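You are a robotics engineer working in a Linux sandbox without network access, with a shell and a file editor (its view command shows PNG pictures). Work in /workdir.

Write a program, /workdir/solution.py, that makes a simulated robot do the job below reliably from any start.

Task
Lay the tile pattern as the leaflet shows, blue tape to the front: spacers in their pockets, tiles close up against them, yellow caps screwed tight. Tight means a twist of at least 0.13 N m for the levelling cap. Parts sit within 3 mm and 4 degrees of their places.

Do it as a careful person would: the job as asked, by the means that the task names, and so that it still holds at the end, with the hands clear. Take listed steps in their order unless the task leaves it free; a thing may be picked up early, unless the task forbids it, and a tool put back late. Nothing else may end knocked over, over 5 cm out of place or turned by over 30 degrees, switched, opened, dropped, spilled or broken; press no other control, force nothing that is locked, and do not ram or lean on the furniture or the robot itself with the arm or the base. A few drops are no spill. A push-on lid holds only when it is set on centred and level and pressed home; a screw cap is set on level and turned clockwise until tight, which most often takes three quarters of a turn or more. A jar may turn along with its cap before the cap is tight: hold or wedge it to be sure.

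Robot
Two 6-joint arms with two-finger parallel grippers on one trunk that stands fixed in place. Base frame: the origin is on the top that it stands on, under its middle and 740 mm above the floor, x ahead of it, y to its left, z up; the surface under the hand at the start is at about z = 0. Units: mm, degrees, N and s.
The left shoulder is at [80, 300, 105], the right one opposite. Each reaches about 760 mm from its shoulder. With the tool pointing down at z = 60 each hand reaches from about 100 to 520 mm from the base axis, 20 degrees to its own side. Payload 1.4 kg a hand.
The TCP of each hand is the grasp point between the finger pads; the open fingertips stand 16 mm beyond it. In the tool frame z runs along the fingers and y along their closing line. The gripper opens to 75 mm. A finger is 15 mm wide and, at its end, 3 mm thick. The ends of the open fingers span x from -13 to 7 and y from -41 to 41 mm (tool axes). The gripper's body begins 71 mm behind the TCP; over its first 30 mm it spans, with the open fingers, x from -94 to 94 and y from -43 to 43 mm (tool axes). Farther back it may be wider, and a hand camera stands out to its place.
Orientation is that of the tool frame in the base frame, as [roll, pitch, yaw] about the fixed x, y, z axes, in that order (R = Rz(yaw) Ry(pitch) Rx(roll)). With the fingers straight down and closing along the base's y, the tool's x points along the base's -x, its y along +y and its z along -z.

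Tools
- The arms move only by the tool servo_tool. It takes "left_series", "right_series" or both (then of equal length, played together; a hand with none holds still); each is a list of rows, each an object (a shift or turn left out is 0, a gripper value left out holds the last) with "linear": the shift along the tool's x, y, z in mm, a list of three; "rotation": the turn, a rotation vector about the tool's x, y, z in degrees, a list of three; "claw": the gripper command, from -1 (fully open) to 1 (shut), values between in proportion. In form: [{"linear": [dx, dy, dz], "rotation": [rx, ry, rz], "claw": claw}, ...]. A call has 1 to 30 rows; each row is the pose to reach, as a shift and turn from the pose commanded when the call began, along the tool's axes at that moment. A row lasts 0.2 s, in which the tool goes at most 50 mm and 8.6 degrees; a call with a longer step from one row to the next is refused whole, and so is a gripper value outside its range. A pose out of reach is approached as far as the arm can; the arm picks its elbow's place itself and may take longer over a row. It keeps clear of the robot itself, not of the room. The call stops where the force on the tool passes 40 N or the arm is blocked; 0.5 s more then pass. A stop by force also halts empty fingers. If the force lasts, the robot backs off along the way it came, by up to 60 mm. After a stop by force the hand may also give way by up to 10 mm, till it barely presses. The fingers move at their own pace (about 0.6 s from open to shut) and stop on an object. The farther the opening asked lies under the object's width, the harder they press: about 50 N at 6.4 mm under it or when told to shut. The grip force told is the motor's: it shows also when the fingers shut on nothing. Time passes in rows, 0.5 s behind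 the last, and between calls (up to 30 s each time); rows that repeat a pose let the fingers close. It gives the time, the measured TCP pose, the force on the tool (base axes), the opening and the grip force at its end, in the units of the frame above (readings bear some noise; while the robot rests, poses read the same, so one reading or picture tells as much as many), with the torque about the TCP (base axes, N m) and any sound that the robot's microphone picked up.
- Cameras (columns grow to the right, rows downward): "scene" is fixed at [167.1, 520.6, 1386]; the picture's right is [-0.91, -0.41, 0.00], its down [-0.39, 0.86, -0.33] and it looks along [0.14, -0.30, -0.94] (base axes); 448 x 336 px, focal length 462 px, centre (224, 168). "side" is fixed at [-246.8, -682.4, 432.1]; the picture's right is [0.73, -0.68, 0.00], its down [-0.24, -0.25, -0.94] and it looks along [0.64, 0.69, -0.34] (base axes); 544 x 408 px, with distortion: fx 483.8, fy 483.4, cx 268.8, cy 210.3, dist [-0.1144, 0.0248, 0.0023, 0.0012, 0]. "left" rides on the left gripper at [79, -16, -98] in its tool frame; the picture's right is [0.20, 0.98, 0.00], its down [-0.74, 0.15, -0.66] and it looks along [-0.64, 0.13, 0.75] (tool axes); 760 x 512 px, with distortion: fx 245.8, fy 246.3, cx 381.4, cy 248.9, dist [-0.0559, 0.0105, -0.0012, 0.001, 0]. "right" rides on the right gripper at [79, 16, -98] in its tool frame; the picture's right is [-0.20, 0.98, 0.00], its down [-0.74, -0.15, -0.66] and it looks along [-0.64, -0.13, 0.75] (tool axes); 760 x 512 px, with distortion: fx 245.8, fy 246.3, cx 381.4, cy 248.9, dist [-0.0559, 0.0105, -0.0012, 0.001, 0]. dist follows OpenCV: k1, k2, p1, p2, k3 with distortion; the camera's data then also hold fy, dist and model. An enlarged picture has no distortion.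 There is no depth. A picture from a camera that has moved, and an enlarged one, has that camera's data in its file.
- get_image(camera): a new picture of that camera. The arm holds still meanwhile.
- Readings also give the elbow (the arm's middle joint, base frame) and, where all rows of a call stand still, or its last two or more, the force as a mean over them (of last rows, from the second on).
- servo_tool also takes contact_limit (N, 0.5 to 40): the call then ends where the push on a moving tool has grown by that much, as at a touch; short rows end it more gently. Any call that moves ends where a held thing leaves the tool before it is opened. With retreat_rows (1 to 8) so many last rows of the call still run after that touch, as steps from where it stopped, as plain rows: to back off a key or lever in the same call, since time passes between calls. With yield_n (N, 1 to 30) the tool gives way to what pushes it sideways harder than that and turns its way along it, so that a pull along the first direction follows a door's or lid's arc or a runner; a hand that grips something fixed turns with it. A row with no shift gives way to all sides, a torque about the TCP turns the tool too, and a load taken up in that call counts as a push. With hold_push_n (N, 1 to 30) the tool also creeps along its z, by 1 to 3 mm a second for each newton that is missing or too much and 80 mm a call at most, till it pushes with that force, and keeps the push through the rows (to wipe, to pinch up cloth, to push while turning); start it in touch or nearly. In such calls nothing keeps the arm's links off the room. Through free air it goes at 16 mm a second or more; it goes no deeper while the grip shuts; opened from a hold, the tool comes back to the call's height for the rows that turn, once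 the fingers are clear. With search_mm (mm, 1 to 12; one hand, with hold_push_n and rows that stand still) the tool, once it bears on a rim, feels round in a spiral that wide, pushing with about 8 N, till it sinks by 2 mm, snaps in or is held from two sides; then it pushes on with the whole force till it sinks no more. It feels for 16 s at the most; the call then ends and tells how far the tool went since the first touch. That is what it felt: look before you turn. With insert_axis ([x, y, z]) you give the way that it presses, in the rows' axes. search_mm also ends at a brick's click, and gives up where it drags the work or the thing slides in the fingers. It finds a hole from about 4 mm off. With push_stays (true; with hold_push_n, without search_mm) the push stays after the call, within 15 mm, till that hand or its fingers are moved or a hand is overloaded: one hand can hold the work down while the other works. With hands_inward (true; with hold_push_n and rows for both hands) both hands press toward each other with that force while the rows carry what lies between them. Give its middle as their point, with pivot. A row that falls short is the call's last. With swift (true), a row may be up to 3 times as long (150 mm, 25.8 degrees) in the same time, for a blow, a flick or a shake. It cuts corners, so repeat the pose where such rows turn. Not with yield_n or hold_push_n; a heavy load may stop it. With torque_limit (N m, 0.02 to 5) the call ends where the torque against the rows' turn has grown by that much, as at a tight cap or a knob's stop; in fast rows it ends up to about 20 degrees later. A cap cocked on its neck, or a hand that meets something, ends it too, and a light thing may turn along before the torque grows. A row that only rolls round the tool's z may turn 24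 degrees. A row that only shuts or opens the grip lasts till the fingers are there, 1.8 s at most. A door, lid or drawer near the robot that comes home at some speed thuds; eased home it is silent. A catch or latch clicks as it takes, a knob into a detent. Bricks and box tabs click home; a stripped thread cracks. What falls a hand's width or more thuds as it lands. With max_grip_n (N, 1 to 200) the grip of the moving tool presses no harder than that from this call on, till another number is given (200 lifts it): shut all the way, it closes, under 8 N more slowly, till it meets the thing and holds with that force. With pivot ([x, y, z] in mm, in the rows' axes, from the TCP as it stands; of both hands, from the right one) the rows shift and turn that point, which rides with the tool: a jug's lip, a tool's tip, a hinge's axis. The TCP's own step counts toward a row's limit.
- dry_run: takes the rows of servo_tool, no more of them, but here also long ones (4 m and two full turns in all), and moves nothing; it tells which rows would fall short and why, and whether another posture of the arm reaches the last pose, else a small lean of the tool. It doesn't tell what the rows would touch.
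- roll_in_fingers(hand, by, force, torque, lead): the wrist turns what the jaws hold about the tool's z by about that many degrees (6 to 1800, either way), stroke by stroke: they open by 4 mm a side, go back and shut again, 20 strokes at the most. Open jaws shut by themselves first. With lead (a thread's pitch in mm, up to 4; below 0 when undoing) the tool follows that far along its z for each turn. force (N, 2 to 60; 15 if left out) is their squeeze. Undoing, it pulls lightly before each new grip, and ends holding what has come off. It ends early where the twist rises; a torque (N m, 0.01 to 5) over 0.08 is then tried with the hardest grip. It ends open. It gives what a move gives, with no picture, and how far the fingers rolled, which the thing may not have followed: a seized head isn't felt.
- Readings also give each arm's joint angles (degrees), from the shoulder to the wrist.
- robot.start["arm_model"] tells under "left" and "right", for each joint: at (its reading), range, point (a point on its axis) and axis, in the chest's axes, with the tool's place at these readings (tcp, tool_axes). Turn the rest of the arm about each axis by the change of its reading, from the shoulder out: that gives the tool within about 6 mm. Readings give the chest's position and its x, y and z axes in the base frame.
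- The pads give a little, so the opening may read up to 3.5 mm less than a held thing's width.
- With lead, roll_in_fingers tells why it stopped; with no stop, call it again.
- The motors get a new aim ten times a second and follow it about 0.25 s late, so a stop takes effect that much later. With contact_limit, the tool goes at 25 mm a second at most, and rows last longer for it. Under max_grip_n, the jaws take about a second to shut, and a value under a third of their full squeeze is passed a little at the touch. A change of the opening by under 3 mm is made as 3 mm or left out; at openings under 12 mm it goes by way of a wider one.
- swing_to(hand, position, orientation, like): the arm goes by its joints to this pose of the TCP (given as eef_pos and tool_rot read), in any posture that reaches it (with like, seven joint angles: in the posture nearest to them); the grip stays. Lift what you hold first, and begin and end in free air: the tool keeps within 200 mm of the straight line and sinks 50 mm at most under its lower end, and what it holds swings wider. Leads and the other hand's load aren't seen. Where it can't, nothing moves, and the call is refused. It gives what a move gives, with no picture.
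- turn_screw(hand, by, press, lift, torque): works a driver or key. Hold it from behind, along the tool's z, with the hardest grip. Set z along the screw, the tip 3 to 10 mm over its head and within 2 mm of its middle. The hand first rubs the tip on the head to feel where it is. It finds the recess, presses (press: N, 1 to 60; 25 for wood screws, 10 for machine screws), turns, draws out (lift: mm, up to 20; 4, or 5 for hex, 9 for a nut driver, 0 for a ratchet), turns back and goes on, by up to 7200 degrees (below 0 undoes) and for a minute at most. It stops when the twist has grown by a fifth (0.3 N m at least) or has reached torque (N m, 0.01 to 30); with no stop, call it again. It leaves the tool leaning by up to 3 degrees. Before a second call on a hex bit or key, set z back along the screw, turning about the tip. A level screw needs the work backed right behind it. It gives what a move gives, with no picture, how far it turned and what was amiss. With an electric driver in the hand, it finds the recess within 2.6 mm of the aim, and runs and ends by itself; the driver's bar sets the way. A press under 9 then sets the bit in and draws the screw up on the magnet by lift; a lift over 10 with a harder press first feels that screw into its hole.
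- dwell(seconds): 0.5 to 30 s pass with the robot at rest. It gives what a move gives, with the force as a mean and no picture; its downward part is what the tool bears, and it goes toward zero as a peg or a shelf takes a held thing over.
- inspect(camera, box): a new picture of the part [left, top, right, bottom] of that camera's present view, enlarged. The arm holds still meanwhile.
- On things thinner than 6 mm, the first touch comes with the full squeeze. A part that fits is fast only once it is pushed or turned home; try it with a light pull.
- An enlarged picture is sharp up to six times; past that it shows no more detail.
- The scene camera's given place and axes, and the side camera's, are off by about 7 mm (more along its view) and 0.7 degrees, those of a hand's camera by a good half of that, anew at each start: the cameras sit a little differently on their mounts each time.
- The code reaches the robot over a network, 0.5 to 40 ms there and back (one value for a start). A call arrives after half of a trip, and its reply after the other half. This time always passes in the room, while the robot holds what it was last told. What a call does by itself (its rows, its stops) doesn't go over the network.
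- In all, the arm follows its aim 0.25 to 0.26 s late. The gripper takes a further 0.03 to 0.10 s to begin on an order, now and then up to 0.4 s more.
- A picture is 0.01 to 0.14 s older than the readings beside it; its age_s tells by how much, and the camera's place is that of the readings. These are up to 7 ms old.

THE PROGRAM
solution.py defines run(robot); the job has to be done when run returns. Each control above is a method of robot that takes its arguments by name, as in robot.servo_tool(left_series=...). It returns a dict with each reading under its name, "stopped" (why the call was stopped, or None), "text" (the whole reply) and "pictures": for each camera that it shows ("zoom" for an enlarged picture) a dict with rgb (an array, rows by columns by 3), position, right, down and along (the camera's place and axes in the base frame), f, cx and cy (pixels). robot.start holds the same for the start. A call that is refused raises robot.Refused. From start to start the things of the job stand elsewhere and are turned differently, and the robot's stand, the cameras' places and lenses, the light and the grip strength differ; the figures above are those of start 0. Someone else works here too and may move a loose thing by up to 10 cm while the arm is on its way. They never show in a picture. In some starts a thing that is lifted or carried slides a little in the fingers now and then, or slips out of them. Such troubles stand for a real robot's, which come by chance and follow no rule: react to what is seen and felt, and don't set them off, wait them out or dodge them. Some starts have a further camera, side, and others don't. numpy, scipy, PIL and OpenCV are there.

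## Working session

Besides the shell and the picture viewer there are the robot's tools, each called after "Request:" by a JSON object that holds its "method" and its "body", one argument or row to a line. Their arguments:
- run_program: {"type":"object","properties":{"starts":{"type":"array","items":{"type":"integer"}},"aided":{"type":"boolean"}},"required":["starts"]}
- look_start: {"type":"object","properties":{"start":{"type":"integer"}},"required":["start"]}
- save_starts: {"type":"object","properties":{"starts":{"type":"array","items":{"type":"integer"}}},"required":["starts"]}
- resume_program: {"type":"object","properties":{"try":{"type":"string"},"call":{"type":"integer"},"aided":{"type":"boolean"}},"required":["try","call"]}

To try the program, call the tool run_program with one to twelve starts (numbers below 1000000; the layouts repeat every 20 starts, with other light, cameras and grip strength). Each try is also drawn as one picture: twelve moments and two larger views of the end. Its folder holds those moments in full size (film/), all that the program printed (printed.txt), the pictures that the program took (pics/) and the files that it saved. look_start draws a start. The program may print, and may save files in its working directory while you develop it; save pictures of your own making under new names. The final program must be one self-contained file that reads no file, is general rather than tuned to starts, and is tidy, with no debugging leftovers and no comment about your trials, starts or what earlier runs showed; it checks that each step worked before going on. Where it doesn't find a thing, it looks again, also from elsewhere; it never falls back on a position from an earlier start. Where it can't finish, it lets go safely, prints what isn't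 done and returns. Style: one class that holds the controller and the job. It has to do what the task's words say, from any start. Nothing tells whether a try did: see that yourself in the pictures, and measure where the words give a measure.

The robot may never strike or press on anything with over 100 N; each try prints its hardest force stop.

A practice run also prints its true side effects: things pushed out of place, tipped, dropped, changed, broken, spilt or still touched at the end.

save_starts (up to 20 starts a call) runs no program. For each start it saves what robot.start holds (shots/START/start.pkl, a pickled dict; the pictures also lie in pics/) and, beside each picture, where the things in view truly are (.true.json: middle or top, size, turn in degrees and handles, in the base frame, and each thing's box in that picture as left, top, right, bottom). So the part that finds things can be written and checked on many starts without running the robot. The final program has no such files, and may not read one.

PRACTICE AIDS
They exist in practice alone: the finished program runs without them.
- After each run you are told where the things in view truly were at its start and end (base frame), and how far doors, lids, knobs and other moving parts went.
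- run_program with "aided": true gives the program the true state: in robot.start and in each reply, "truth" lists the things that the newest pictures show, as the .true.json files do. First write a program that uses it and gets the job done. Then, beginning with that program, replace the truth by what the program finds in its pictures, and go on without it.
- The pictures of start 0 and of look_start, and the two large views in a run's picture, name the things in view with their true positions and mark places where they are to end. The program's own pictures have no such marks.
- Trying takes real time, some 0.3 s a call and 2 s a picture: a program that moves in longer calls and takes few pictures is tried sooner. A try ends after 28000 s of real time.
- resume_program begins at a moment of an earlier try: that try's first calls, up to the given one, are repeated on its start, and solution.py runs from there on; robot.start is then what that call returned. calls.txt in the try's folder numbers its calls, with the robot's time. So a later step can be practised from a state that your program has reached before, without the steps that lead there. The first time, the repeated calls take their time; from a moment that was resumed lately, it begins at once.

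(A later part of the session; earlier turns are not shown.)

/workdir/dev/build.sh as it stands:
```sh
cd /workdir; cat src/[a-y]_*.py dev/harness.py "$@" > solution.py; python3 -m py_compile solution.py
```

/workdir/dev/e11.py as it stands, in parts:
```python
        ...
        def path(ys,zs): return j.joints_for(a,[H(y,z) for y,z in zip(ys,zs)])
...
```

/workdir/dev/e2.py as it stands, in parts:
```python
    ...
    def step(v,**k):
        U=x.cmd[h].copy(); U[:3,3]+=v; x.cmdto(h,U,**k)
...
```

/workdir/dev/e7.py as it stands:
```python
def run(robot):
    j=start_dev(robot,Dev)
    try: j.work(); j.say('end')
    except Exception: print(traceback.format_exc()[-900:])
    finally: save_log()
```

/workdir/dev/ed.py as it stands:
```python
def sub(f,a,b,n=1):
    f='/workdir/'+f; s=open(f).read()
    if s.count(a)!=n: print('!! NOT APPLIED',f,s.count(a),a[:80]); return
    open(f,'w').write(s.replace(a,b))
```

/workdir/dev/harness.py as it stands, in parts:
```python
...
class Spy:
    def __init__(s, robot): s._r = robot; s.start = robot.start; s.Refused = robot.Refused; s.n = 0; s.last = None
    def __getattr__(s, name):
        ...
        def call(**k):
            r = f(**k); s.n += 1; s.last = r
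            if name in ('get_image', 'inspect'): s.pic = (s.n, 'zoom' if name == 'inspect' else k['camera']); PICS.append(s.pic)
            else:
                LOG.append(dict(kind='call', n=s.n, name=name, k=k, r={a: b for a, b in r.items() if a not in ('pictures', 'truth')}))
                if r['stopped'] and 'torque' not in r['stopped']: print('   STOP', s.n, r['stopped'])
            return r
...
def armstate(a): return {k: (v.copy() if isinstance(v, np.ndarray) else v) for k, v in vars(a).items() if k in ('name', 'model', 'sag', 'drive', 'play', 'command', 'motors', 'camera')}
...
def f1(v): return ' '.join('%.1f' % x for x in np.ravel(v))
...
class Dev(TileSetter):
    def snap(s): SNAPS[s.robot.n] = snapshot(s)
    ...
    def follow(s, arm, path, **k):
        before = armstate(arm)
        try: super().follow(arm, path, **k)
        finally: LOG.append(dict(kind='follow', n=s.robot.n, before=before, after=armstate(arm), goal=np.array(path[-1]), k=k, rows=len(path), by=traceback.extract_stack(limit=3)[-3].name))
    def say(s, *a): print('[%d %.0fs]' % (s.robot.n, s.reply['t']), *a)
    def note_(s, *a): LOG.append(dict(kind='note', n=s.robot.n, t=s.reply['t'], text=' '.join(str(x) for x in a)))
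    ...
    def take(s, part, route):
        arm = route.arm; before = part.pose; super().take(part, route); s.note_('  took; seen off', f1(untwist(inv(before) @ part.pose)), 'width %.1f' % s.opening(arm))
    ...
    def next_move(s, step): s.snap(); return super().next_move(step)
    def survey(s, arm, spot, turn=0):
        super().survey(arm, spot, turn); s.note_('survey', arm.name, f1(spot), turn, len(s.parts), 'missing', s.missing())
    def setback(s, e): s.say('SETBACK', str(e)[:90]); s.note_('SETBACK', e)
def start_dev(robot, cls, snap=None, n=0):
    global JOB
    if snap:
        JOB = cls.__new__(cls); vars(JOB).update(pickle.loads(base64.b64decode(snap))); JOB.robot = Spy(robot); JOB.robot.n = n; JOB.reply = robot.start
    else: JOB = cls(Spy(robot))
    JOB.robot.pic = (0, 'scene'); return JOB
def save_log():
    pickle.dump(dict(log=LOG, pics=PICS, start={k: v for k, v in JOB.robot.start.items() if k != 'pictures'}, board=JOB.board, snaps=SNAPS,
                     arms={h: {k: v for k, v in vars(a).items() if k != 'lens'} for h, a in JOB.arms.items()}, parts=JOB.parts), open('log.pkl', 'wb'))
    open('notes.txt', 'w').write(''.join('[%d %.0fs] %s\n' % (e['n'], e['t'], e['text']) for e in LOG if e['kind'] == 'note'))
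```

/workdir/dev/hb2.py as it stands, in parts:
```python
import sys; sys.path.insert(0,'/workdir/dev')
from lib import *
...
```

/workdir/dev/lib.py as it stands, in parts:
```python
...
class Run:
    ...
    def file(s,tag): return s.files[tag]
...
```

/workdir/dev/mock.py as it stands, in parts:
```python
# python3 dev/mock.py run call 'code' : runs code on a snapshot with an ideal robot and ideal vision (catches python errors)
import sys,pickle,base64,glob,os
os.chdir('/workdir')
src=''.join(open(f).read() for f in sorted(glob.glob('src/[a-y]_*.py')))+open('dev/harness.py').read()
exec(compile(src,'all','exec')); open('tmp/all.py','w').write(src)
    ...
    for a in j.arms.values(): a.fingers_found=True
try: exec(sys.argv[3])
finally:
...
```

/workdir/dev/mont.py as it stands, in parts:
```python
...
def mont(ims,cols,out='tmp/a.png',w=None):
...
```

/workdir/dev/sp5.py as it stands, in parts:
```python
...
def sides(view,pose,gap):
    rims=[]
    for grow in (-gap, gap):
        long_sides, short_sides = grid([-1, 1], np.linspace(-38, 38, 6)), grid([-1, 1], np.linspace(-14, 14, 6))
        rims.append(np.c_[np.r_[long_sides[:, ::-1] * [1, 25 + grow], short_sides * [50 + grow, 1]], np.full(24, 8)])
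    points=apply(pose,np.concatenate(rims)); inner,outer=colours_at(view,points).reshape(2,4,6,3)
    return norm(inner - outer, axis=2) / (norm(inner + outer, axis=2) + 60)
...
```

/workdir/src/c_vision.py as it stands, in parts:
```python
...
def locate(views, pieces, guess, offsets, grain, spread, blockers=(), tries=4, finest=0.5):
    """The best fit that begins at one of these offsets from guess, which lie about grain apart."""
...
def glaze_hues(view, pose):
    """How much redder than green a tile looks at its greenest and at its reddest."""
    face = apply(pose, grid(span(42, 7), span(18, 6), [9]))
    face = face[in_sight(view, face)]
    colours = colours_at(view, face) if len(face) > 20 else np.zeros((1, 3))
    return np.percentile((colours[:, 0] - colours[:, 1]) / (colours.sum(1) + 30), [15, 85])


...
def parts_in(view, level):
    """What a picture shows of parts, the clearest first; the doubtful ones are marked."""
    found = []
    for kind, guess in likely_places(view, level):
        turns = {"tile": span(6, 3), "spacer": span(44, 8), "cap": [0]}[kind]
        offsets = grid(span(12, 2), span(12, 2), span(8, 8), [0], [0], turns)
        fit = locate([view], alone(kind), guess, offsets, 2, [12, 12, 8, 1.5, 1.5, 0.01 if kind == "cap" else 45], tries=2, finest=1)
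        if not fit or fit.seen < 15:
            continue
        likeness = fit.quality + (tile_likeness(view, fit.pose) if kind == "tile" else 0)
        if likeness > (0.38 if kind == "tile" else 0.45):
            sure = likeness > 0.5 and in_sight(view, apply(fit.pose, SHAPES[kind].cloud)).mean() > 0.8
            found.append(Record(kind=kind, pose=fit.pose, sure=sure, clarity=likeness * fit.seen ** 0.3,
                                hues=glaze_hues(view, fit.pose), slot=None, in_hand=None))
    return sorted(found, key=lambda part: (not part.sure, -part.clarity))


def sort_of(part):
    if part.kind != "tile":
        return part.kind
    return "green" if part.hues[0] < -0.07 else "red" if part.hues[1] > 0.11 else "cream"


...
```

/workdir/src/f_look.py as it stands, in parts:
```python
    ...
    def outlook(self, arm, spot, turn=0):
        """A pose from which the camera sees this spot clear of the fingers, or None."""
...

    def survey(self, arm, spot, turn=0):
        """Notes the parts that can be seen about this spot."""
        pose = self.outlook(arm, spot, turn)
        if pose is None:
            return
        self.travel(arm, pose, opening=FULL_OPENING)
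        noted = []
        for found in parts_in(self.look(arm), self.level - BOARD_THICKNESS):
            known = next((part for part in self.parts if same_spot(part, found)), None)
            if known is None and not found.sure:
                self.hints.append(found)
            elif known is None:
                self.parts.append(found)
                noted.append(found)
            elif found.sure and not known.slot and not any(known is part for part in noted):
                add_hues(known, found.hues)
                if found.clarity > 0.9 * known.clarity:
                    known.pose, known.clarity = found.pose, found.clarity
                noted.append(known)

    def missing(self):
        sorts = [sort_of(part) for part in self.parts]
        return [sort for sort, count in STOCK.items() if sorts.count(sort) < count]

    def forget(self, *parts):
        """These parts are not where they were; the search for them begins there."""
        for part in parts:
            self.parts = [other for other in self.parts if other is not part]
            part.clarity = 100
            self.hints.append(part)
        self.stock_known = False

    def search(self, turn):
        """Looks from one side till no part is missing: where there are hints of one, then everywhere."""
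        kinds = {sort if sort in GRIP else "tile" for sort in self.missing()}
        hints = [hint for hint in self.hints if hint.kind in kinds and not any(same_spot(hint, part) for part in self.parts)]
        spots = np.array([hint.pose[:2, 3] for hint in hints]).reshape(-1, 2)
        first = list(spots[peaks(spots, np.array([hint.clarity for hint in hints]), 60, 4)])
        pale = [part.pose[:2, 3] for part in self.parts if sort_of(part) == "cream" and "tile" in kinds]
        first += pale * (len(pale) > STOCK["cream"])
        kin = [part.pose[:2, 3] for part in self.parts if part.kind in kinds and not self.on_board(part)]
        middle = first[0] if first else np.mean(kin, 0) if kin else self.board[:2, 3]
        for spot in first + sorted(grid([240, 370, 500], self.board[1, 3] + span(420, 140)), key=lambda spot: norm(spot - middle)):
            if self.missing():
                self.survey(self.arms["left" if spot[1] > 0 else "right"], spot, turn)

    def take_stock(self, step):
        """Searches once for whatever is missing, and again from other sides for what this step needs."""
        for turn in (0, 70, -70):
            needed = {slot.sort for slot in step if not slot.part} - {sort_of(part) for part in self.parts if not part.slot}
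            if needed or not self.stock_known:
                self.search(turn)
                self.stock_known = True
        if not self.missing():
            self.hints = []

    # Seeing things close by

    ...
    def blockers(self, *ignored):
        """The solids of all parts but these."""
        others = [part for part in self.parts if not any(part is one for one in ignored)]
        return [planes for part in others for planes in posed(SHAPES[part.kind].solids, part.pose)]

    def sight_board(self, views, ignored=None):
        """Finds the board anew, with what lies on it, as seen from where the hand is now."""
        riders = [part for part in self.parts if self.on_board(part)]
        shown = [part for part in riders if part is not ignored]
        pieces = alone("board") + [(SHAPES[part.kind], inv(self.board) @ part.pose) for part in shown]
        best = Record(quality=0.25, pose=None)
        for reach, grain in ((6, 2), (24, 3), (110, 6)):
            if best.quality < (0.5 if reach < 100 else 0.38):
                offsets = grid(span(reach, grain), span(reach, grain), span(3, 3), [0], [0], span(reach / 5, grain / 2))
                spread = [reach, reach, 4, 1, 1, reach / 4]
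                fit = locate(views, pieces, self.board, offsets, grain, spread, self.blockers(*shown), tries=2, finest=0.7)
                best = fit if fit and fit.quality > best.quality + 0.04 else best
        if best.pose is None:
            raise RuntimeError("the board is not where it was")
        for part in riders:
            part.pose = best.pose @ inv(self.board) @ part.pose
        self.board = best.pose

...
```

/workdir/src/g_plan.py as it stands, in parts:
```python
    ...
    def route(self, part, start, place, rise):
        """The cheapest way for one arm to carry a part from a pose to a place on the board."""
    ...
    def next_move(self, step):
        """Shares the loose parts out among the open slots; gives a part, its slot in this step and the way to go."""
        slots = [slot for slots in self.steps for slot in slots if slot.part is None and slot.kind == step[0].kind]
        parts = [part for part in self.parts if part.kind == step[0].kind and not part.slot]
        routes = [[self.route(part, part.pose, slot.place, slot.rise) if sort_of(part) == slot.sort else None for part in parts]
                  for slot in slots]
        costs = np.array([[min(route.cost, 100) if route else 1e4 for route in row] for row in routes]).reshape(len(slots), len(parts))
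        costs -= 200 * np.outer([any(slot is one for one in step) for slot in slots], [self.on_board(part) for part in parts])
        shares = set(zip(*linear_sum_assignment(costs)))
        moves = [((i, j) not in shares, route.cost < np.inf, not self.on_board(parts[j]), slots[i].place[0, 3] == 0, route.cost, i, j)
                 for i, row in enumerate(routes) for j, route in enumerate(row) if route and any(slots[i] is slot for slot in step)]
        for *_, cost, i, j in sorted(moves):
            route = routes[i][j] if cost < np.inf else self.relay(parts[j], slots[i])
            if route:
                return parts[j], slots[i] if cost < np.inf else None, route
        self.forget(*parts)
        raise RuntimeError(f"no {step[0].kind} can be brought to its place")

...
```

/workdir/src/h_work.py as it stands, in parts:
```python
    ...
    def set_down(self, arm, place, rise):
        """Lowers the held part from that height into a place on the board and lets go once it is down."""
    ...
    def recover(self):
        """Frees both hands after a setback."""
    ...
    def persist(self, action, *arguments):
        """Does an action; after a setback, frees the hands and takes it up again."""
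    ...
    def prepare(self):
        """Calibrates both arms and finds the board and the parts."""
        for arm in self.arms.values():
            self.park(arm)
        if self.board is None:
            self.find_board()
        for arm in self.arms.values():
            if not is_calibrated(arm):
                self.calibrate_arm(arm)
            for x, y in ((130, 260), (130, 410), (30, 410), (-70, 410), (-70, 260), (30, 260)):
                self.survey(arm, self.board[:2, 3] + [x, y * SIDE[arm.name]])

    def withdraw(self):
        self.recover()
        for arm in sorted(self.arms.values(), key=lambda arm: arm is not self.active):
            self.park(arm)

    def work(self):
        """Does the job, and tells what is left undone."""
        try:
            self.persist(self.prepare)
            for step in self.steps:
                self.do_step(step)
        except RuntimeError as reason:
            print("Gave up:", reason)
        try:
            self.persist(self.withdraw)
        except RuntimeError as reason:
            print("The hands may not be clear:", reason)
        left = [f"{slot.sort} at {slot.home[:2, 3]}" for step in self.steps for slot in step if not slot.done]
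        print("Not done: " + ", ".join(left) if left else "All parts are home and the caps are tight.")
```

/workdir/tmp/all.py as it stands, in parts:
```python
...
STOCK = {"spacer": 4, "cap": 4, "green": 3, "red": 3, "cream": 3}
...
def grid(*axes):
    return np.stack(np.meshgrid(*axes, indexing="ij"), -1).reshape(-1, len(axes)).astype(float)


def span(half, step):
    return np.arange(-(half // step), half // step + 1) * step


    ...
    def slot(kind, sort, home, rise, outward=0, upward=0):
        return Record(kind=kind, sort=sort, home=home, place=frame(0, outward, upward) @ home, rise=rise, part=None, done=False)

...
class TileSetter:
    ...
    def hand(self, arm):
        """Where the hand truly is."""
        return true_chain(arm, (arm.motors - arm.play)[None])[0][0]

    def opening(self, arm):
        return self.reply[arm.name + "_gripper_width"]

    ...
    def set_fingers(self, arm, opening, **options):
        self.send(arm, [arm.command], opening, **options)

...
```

View /workdir/tmp/a.png

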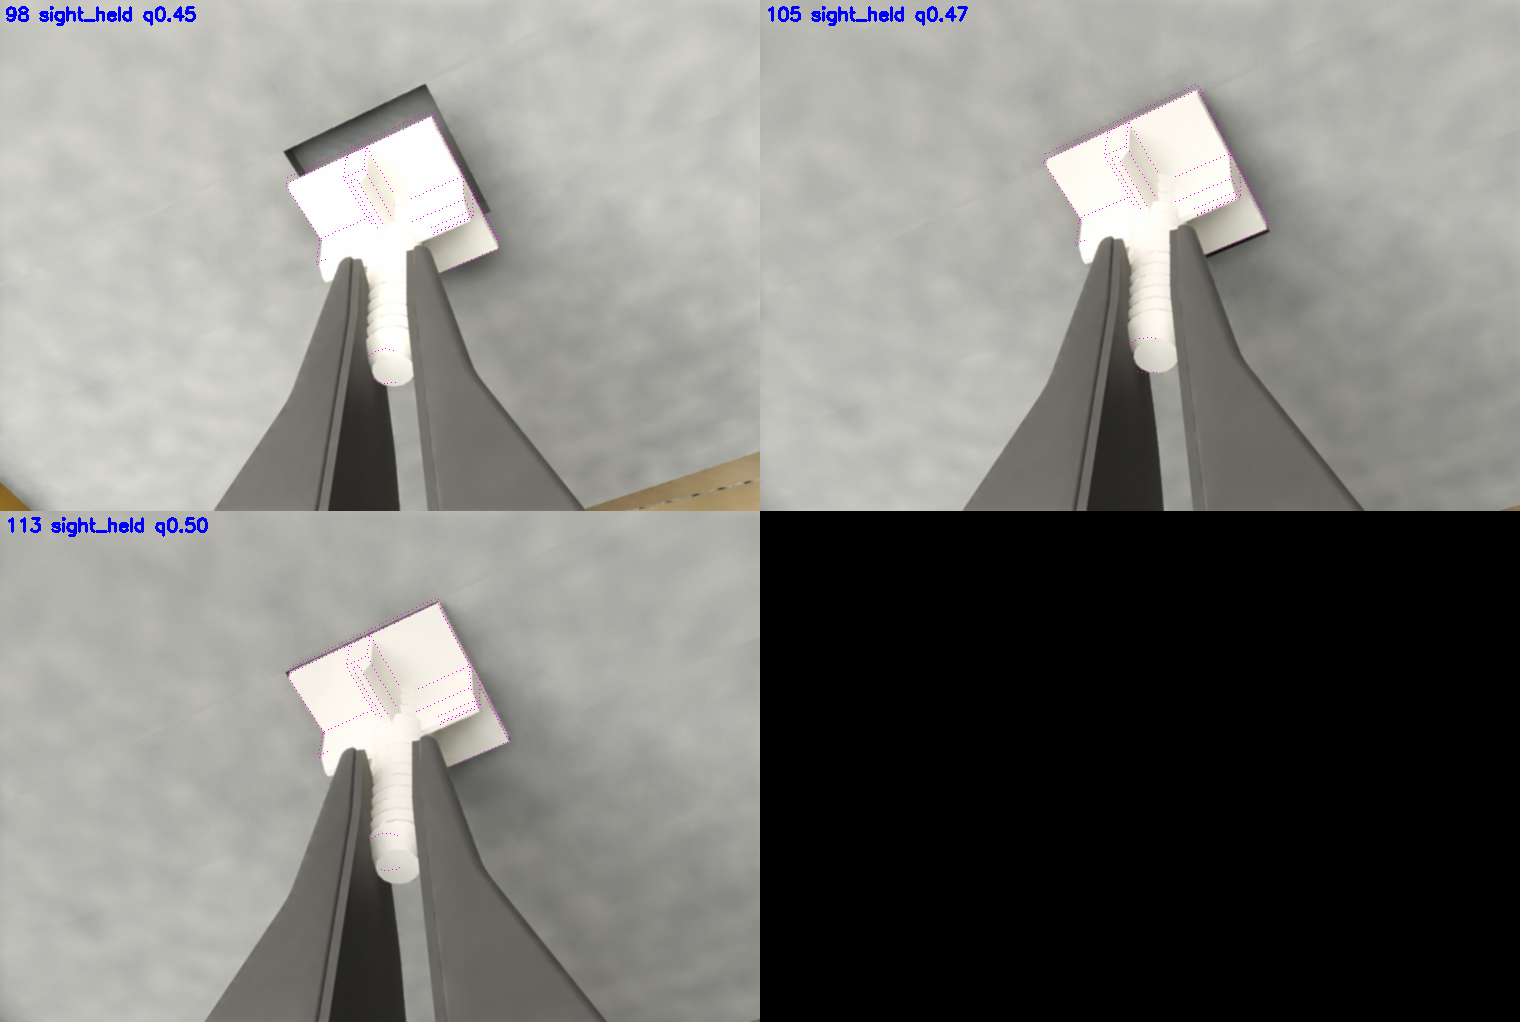

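```bash
cd /workdir; cat > tmp/e.py <<'E'
import sys; sys.path.insert(0,'/workdir/dev')
from ed import sub
F='src/f_look.py'
sub(F,'''        for reach, grain in ((6, 2), (24, 3), (110, 6)):
            if best.quality < (0.5 if reach < 100 else 0.38):
                offsets = grid(span(reach, grain), span(reach, grain), span(3, 3), [0], [0], span(reach / 5, grain / 2))
                spread = [reach, reach, 4, 1, 1, reach / 4]
                fit = locate(views, pieces, self.board, offsets, grain, spread, self.blockers(*shown), tries=2, finest=0.7)
''','''        for reach, grain, lift, tilt in ((6, 2, 4, 1), (24, 4, 12, 2), (110, 6, 8, 2)):
            if best.quality < (0.5 if reach < 100 else 0.38):
                offsets = grid(span(reach, grain), span(reach, grain), span(lift, max(grain, 3)), [0], [0], span(reach / 5, grain / 2))
                spread = [reach, reach, lift, tilt, tilt, reach / 4]
                fit = locate(views, pieces, self.board, offsets, grain, spread, self.blockers(*shown), tries=2 * tilt, finest=0.7)
''')
sub(F,'''    def survey(self, arm, spot, turn=0):
        """Notes the parts that can be seen about this spot."""
        pose = self.outlook(arm, spot, turn)
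''','''    def survey(self, spot, turn=0):
        """Notes the parts that can be seen about this spot."""
        arm = self.arms["left" if spot[1] > 0 else "right"]
        pose = self.outlook(arm, spot, turn)
''')
sub(F,'''    def missing(self):
        sorts = [sort_of(part) for part in self.parts]
        return [sort for sort, count in STOCK.items() if sorts.count(sort) < count]
''','''    def is_doubtful(self, part):
        """Whether a loose part was seen at this very spot twice before, and could not be had."""
        return not part.slot and sum(norm(part.pose[:2, 3] - spot) < 8 for spot in self.letdowns) > 1

    def count(self, sort):
        return sum(sort_of(part) == sort and not self.is_doubtful(part) for part in self.parts)

    def missing(self):
        return [sort for sort, count in STOCK.items() if self.count(sort) < count]
''')
sub(F,'''            self.hints.append(part)
        self.stock_known = False
''','''            self.hints.append(part)
            self.letdowns.append(part.pose[:2, 3])
        self.stock_known = False

    def review_colours(self):
        """Glare makes a glaze look pale, so pale tiles get a look from both sides while there are too many of them."""
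        for turn, part in itertools.product((70, -70), self.parts):
            if sort_of(part) == "cream" and not part.slot and turn not in part.sides and self.count("cream") > STOCK["cream"]:
                part.sides.append(turn)
                self.survey(part.pose[:2, 3], turn)
''')
sub(F,'''        pale = [part.pose[:2, 3] for part in self.parts if sort_of(part) == "cream" and "tile" in kinds]
        first += pale * (len(pale) > STOCK["cream"])
''','')
sub(F,'''            if self.missing():
                self.survey(self.arms["left" if spot[1] > 0 else "right"], spot, turn)
''','''            self.review_colours()
            if self.missing():
                self.survey(spot, turn)
''')
sub(F,'''        for turn in (0, 70, -70):
            needed = {slot.sort for slot in step if not slot.part} - {sort_of(part) for part in self.parts if not part.slot}
            if needed or not self.stock_known:
                self.search(turn)
                self.stock_known = True
        if not self.missing():
            self.hints = []
''','''        def lacking():
            return {slot.sort for slot in step if not slot.part} - {sort_of(part) for part in self.parts if not part.slot}

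        for turn in (0, 70, -70, 35, -35):
            if lacking() or not self.stock_known:
                self.search(turn)
                self.stock_known = True
        if lacking():
            raise LookupError(f"a {step[0].kind} is nowhere to be seen")
        if not self.missing():
            self.hints = []
''')
sub('src/c_vision.py','hues=glaze_hues(view, fit.pose), slot=None','hues=glaze_hues(view, fit.pose), sides=[], slot=None')
sub('src/e_motion.py','''        self.hints = []
''','''        self.hints = []
        self.letdowns = []
''')
sub('src/h_work.py','self.survey(arm, self.board','self.survey(self.board')
sub('src/h_work.py','''        except RuntimeError as reason:
            print("Gave up:", reason)''','''        except (RuntimeError, LookupError) as reason:
            print("Gave up:", reason)''')
sub('src/g_plan.py','''        costs -= 200 * np.outer(''','''        costs += [150 * self.is_doubtful(part) for part in parts]
        costs -= 200 * np.outer(''')
sub('dev/harness.py','''    def survey(s, arm, spot, turn=0):
        super().survey(arm, spot, turn); s.note_('survey', arm.name, f1(spot)''','''    def survey(s, spot, turn=0):
        super().survey(spot, turn); s.note_('survey', f1(spot)''')
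sub('dev/mock.py',"try: exec(sys.argv[3])","j.letdowns=getattr(j,'letdowns',[])\nfor p in j.parts: p.sides=[]\ntry: exec(sys.argv[3])")
E
python3 tmp/e.py; python3 dev/mock.py 020_start202 391 'j.do_step(j.steps[3])' bring 2>&1 | tail -8
```

```text
[391 0s] bring red 387.5 298.4 left cost 2 lean 0 to -104.0 -59.0 0.0 

end t 38 calls 418 cpu 1
```

```bash
cd /workdir; cat > tmp/e.py <<'E'
import sys; sys.path.insert(0,'/workdir/dev')
from ed import sub
sub('dev/harness.py','''            r = f(**k); s.n += 1; s.last = r
''','''            if name == 'servo_tool' and s.drop:
                rows = k.get('left_series') or k['right_series']; rows[-3]['claw'] = s.drop; rows[-1]['claw'] = 1; s.drop = None
            r = f(**k); s.n += 1; s.last = r
''')
sub('dev/harness.py',"s.n = 0; s.last = None","s.n = 0; s.last = None; s.drop = None")
sub('dev/harness.py','''        before = armstate(arm)
        try:''','''        before = armstate(arm); drop = getattr(s, 'drop', None)
        if drop and arm.held and len(path) > 8:
            s.drop = None; n = min(drop if drop >= 1 else max(int(drop * len(path)), 4), 26); s.robot.drop = 1 - 2 * min(s.opening(arm) + 16, 75) / 75
            super().follow(arm, path[:n + 2], **k); s.set_fingers(arm, 0); s.note_('DROP', arm.held.kind, 'row', n, 'of', len(path), f1(s.hand(arm)[:3, 3]))
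            raise RuntimeError('the held thing left the tool (test)')
        try:''')
E
python3 tmp/e.py; cat > dev/e8.py <<'E'
def run(robot):
    j=start_dev(robot,Dev); rng=np.random.default_rng(int(abs(robot.start['left_eef_pos'][0]*1000+robot.start['right_eef_pos'][2]*77)))
    try:
        j.persist(j.prepare); j.take_stock(j.steps[0]); j.snap()
        for rnd in (0,1):
            for part in [p for p in j.parts if p.kind!='tile']:
                if not any(part is p for p in j.parts): continue
                routes=[j.route(part,part.pose,s.place,s.rise) for s in j.steps[0 if part.kind=='spacer' else 4]]; route=min(routes,key=lambda r:r.cost)
                if route.cost==np.inf: continue
                was=part.pose
                try:
                    j.take(part,route); j.drop=int(rng.integers(4,8)) if rnd==0 else rng.uniform(.3,.9)
                    j.set_down(route.arm,route.place,route.rise)
                except RuntimeError as e:
                    j.recover(); spot=part.pose[:2,3]; j.survey(spot); new=[p for p in j.parts if p.kind==part.kind and norm(p.pose[:2,3]-spot)<45]
                    j.say(part.kind,rnd,str(e)[:30],'from',f1(was[:3,3]),'at',f1(part.pose[:3,3]),'found',[f1(p.pose[:3,3]) for p in new]); j.snap()
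        j.withdraw(); j.say('end')
    except Exception: print(traceback.format_exc()[-900:])
    finally: save_log()
E
sh dev/build.sh dev/e8.py; cp -r src tmp/src_021
```

```text
(no output)
```

Request:
{"method": "run_program", "body": {
  "starts": [2,5,7]
}}

```text
start 2: the program ran to its end; ended at 390 s after 191 calls; force stops 0; side effects: none; picture: runs/021_start2/film.png
truly, at the start (base frame, mm): backer board middle [370.0, 40.0, 23.0], turned -90.0 degrees; glazed tile middle [370.0, 425.0, 23.0], turned -90.0 degrees; glazed tile middle [265.0, 295.0, 23.0], turned -90.0 degrees; glazed tile middle [370.0, -215.0, 23.0], turned -90.0 degrees; glazed tile middle [475.0, 295.0, 23.0], turned -90.0 degrees; glazed tile middle [475.0, -215.0, 23.0], turned -90.0 degrees; glazed tile middle [265.0, 425.0, 23.0], turned -90.0 degrees; glazed tile middle [265.0, -215.0, 23.0], turned -90.0 degrees; glazed tile middle [370.0, 295.0, 23.0], turned -90.0 degrees; glazed tile middle [475.0, 425.0, 23.0], turned -90.0 degrees; levelling spacer middle [250.0, -310.0, 32.0], turned -90.0 degrees; levelling spacer middle [330.0, -310.0, 32.0], turned -90.0 degrees; levelling spacer middle [393.0, -293.0, 32.0], turned -109.0 degrees; levelling spacer middle [490.0, -310.0, 32.0], turned -90.0 degrees; levelling cap middle [250.0, -372.0, 24.0], turned -90.0 degrees; levelling cap middle [330.0, -372.0, 24.0], turned -90.0 degrees
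truly, at the end (base frame, mm): backer board middle [370.0, 40.0, 23.0], turned -90.0 degrees; glazed tile middle [370.0, 425.0, 23.0], turned -90.0 degrees; glazed tile middle [265.0, 295.0, 23.0], turned -90.0 degrees; glazed tile middle [370.0, -215.0, 23.0], turned -90.0 degrees; glazed tile middle [475.0, 295.0, 23.0], turned -90.0 degrees; glazed tile middle [475.0, -215.0, 23.0], turned -90.0 degrees; glazed tile middle [265.0, 425.0, 23.0], turned -90.0 degrees; glazed tile middle [265.0, -215.0, 23.0], turned -90.0 degrees; glazed tile middle [370.0, 295.0, 23.0], turned -90.0 degrees; glazed tile middle [475.0, 425.0, 23.0], turned -90.0 degrees; levelling spacer middle [286.0, -151.0, 21.0], turned -82.0 degrees; levelling spacer middle [314.0, -285.0, 32.0], turned -86.0 degrees; levelling spacer middle [346.0, -34.0, 45.0], turned -176.0 degrees; levelling spacer middle [463.0, -148.0, 32.0], turned 38.0 degrees; levelling cap middle [410.0, -95.0, 39.0], turned -97.0 degrees; levelling cap middle [335.0, -79.0, 37.0], turned -168.0 degrees
[68 131s] cap 0 the held thing left the tool ( from 427.7 -371.7 15.0 at 419.5 -332.8 89.9 found ['432.1 -368.0 14.9']
[77 150s] cap 0 the held thing left the tool ( from 506.8 -371.4 14.8 at 494.8 -328.1 86.6 found []
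[86 172s] spacer 0 the held thing left the tool ( from 505.1 -310.1 15.3 at 508.5 -311.0 89.2 found ['502.2 -307.1 16.1']
[94 186s] cap 0 the held thing left the tool ( from 347.5 -371.0 15.1 at 350.5 -349.8 89.8 found ['349.4 -370.6 14.9']
[102 199s] spacer 0 the held thing left the tool ( from 408.4 -292.3 15.9 at 407.7 -268.9 88.9 found ['415.4 -294.2 15.8']
[110 212s] cap 0 the held thing left the tool ( from 267.4 -371.2 15.3 at 277.9 -346.0 88.7 found ['275.5 -367.9 15.6']
[118 224s] spacer 0 the held thing left the tool ( from 268.6 -309.1 16.8 at 273.2 -302.9 89.2 found ['268.7 -308.0 16.9']
[126 236s] spacer 0 the held thing left the tool ( from 347.5 -309.3 16.6 at 348.6 -309.6 89.3 found ['348.3 -309.4 16.9']
[135 252s] cap 1 the held thing left the tool ( from 431.4 -368.9 15.0 at 410.7 -281.2 89.6 found []
[143 274s] cap 1 the held thing left the tool ( from 513.2 -372.1 15.8 at 386.9 -66.9 89.1 found []
[152 300s] spacer 1 the held thing left the tool ( from 502.8 -304.4 17.8 at 359.3 -118.7 88.5 found []
[160 320s] cap 1 the held thing left the tool ( from 350.0 -371.0 15.5 at 359.7 -33.5 89.1 found []
[168 342s] spacer 1 the held thing left the tool ( from 415.2 -289.8 16.9 at 361.9 -11.5 76.4 found ['364.2 -34.4 26.4']
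[176 359s] cap 1 the held thing left the tool ( from 275.5 -368.1 15.5 at 362.4 -11.9 88.6 found []
[184 378s] spacer 1 the held thing left the tool ( from 269.3 -308.2 16.0 at 381.5 -95.1 88.5 found []
[189 386s] spacer 1 the spacer is not where it was from 349.2 -307.3 17.4 at 349.2 -307.3 17.4 found ['331.0 -284.7 16.1']
[191 390s] end

start 5: the program ran to its end; ended at 366 s after 191 calls; force stops 0; side effects: none; picture: runs/021_start5/film.png
truly, at the start (base frame, mm): backer board middle [370.0, 40.0, 23.0], turned -90.0 degrees; glazed tile middle [370.0, 425.0, 23.0], turned -90.0 degrees; glazed tile middle [265.0, 295.0, 23.0], turned -90.0 degrees; glazed tile middle [370.0, -215.0, 23.0], turned -90.0 degrees; glazed tile middle [475.0, 295.0, 23.0], turned -90.0 degrees; glazed tile middle [475.0, -215.0, 23.0], turned -90.0 degrees; glazed tile middle [265.0, 425.0, 23.0], turned -90.0 degrees; glazed tile middle [265.0, -215.0, 23.0], turned -90.0 degrees; glazed tile middle [370.0, 295.0, 23.0], turned -90.0 degrees; glazed tile middle [475.0, 425.0, 23.0], turned -90.0 degrees; levelling spacer middle [250.0, -310.0, 32.0], turned -90.0 degrees; levelling spacer middle [330.0, -310.0, 32.0], turned -90.0 degrees; levelling spacer middle [410.0, -310.0, 32.0], turned -90.0 degrees; levelling spacer middle [490.0, -310.0, 32.0], turned -90.0 degrees; levelling cap middle [235.0, -391.0, 24.0], turned -148.0 degrees; levelling cap middle [330.0, -372.0, 24.0], turned -90.0 degrees
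truly, at the end (base frame, mm): backer board middle [370.0, 40.0, 23.0], turned -90.0 degrees; glazed tile middle [370.0, 425.0, 23.0], turned -90.0 degrees; glazed tile middle [265.0, 295.0, 23.0], turned -90.0 degrees; glazed tile middle [370.0, -215.0, 23.0], turned -90.0 degrees; glazed tile middle [475.0, 295.0, 23.0], turned -90.0 degrees; glazed tile middle [475.0, -215.0, 23.0], turned -90.0 degrees; glazed tile middle [265.0, 425.0, 23.0], turned -90.0 degrees; glazed tile middle [265.0, -215.0, 23.0], turned -90.0 degrees; glazed tile middle [370.0, 295.0, 23.0], turned -90.0 degrees; glazed tile middle [475.0, 425.0, 23.0], turned -90.0 degrees; levelling spacer middle [262.0, -284.0, 32.0], turned -100.0 degrees; levelling spacer middle [271.0, -150.0, 21.0], turned -97.0 degrees; levelling spacer middle [406.0, -291.0, 32.0], turned -95.0 degrees; levelling spacer middle [548.0, -313.0, 15.0], turned -104.0 degrees; levelling cap middle [333.0, -334.0, 26.0], turned -23.0 degrees; levelling cap middle [337.0, -95.0, 39.0], turned 140.0 degrees
[72 137s] cap 0 the held thing left the tool ( from 415.6 -369.8 17.5 at 410.0 -347.0 88.6 found ['418.8 -371.0 16.4']
[80 150s] spacer 0 the held thing left the tool ( from 413.7 -307.8 17.0 at 409.1 -288.8 87.7 found ['414.7 -307.7 16.0']
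[90 168s] cap 0 the held thing left the tool ( from 493.1 -380.2 16.6 at 485.9 -369.1 86.2 found ['496.5 -378.3 16.2']
[98 183s] spacer 0 the held thing left the tool ( from 493.8 -307.3 16.1 at 482.4 -287.7 87.1 found []
[106 197s] cap 0 the held thing left the tool ( from 335.7 -371.5 16.0 at 334.9 -341.4 89.5 found ['339.1 -371.9 16.5']
[114 211s] spacer 0 the held thing left the tool ( from 334.4 -309.8 16.6 at 334.7 -294.3 88.7 found ['336.8 -310.0 16.9']
[122 225s] cap 0 the held thing left the tool ( from 240.9 -392.1 16.5 at 250.3 -376.6 88.7 found ['245.5 -391.3 17.0']
[130 239s] spacer 0 the held thing left the tool ( from 254.8 -311.0 16.6 at 259.3 -302.4 88.2 found ['256.1 -310.7 16.7']
[138 258s] cap 1 the held thing left the tool ( from 418.0 -371.0 16.0 at 344.1 -21.0 89.5 found ['354.5 -56.2 26.3']
[146 272s] spacer 1 the held thing left the tool ( from 414.3 -307.6 16.1 at 394.4 -251.3 88.4 found ['409.7 -289.9 16.2']
[157 294s] cap 1 the held thing left the tool ( from 496.4 -379.5 17.1 at 369.9 -85.0 89.4 found ['354.4 -54.0 25.6']
[165 314s] cap 1 the held thing left the tool ( from 339.1 -372.1 15.9 at 342.1 -34.9 89.0 found ['353.9 -55.1 25.9']
[173 331s] spacer 1 the held thing left the tool ( from 337.4 -309.4 16.8 at 338.9 -106.5 88.4 found []
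[181 348s] cap 1 the held thing left the tool ( from 245.8 -391.9 16.5 at 303.3 -212.0 88.6 found []
[189 360s] spacer 1 the held thing left the tool ( from 255.1 -309.8 16.8 at 277.4 -252.1 88.5 found ['266.1 -284.5 17.2']
[191 366s] end

start 7: the program ran to its end; ended at 363 s after 195 calls; force stops 0; side effects: none; picture: runs/021_start7/film.png
truly, at the start (base frame, mm): backer board middle [370.0, 40.0, 23.0], turned -90.0 degrees; glazed tile middle [370.0, 425.0, 23.0], turned -90.0 degrees; glazed tile middle [265.0, 295.0, 23.0], turned -90.0 degrees; glazed tile middle [370.0, -215.0, 23.0], turned -90.0 degrees; glazed tile middle [475.0, 295.0, 23.0], turned -90.0 degrees; glazed tile middle [475.0, -215.0, 23.0], turned -90.0 degrees; glazed tile middle [265.0, 425.0, 23.0], turned -90.0 degrees; glazed tile middle [265.0, -215.0, 23.0], turned -90.0 degrees; glazed tile middle [370.0, 295.0, 23.0], turned -90.0 degrees; glazed tile middle [475.0, 425.0, 23.0], turned -90.0 degrees; levelling spacer middle [250.0, -310.0, 32.0], turned -90.0 degrees; levelling spacer middle [330.0, -310.0, 32.0], turned -90.0 degrees; levelling spacer middle [410.0, -310.0, 32.0], turned -90.0 degrees; levelling spacer middle [509.0, -315.0, 32.0], turned 74.0 degrees; levelling cap middle [250.0, -372.0, 24.0], turned -90.0 degrees; levelling cap middle [313.0, -371.0, 24.0], turned -135.0 degrees
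truly, at the end (base frame, mm): backer board middle [370.0, 40.0, 23.0], turned -90.0 degrees; glazed tile middle [370.0, 425.0, 23.0], turned -90.0 degrees; glazed tile middle [265.0, 295.0, 23.0], turned -90.0 degrees; glazed tile middle [370.0, -215.0, 23.0], turned -90.0 degrees; glazed tile middle [475.0, 295.0, 23.0], turned -90.0 degrees; glazed tile middle [475.0, -215.0, 23.0], turned -90.0 degrees; glazed tile middle [265.0, 425.0, 23.0], turned -90.0 degrees; glazed tile middle [265.0, -215.0, 23.0], turned -90.0 degrees; glazed tile middle [370.0, 295.0, 23.0], turned -90.0 degrees; glazed tile middle [475.0, 425.0, 23.0], turned -90.0 degrees; levelling spacer middle [188.0, -364.0, 14.0], turned -140.0 degrees; levelling spacer middle [295.0, -225.0, 30.0], turned -103.0 degrees; levelling spacer middle [384.0, -213.0, 47.0], turned -101.0 degrees; levelling spacer middle [490.0, -280.0, 32.0], turned 60.0 degrees; levelling cap middle [305.0, -203.0, 26.0], turned 61.0 degrees; levelling cap middle [276.0, -246.0, 39.0], turned -11.0 degrees
[70 133s] cap 0 the held thing left the tool ( from 408.1 -369.9 16.8 at 399.7 -331.4 89.9 found ['408.2 -368.4 16.2']
[79 148s] cap 0 the held thing left the tool ( from 487.4 -368.2 16.0 at 472.4 -339.7 88.2 found ['492.4 -368.7 15.4']
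[87 165s] spacer 0 the held thing left the tool ( from 504.3 -311.5 19.0 at 511.4 -314.8 89.9 found ['503.7 -313.6 18.1']
[95 177s] spacer 0 the held thing left the tool ( from 405.7 -308.1 17.5 at 407.0 -297.9 87.5 found ['406.9 -304.7 18.0']
[103 190s] cap 0 the held thing left the tool ( from 311.0 -368.8 16.3 at 313.2 -339.1 90.1 found ['310.4 -368.0 16.3']
[111 203s] cap 0 the held thing left the tool ( from 247.2 -369.5 16.1 at 258.6 -344.6 92.1 found ['252.1 -367.3 16.0']
[119 216s] spacer 0 the held thing left the tool ( from 246.6 -307.8 17.7 at 250.6 -301.0 90.2 found ['247.7 -304.6 17.8']
[127 227s] spacer 0 the held thing left the tool ( from 327.4 -308.0 17.8 at 325.4 -297.5 91.3 found ['327.3 -307.1 18.3']
[135 240s] cap 1 the held thing left the tool ( from 407.7 -369.3 15.9 at 382.2 -261.5 93.1 found []
[143 254s] cap 1 the held thing left the tool ( from 493.3 -369.4 15.3 at 452.4 -278.5 89.4 found []
[151 267s] spacer 1 the held thing left the tool ( from 507.6 -312.5 16.6 at 456.1 -235.0 89.8 found []
[159 283s] spacer 1 the held thing left the tool ( from 410.2 -301.7 18.4 at 370.5 -166.2 89.5 found []
[169 310s] cap 1 the held thing left the tool ( from 311.7 -369.3 16.1 at 317.9 -127.7 90.3 found []
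[177 328s] cap 1 the held thing left the tool ( from 253.4 -368.7 15.6 at 311.3 -170.2 90.3 found []
[185 342s] spacer 1 the held thing left the tool ( from 248.8 -305.1 18.1 at 284.4 -211.0 91.4 found []
[193 357s] spacer 1 the held thing left the tool ( from 327.3 -307.1 18.8 at 329.5 -183.5 88.7 found []
[195 363s] end
```

```bash
cd /workdir; cat > tmp/t.py <<'E'
import sys; sys.path.insert(0,'dev')
from lib import *
ims=[]
for run,ns in (('021_start2',(77,143,152,176,184)),('021_start5',(98,157,173,181)),('021_start7',(143,177,193))):
    r=Run(run)
    for n in ns:
        t=[t for t in r.views if t[0]==n][0]; im=cv2.imread(r.file(t))[20:400,130:630].copy(); cv2.putText(im,run[4:]+' %d'%n,(5,20),0,.7,(255,0,0),2); ims.append(im)
mont(ims,4,w=480)
E
python3 tmp/t.py
```

```text
(no output)
```

View /workdir/tmp/a.png

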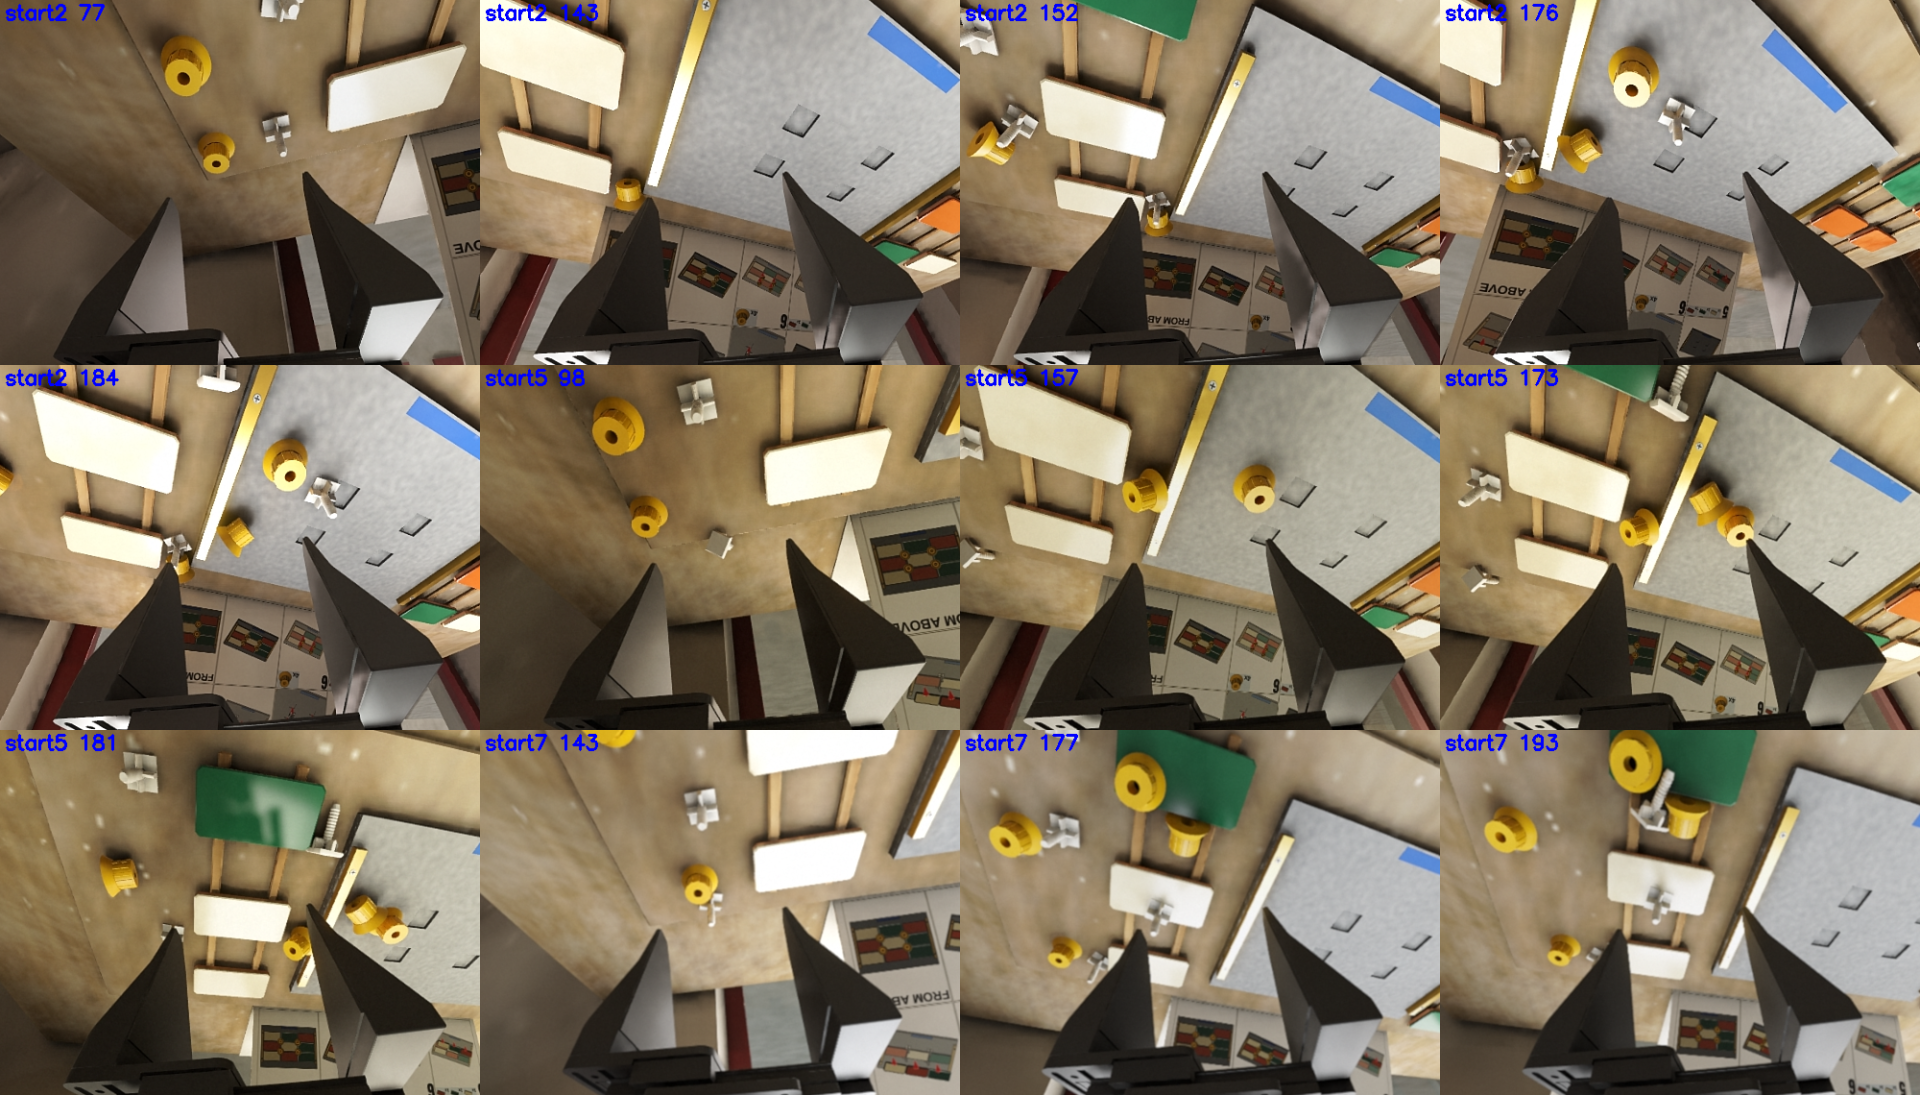

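```bash
cd /workdir; sh dev/build.sh dev/e7.py; rm -rf tmp/src_022; cp -r src tmp/src_022; python3 dev/mock.py 019_start101 64 'for s in j.steps: j.do_step(s)' SETBACK 2>&1 | tail -3
```

```text
end t 680 calls 567 cpu 11
```

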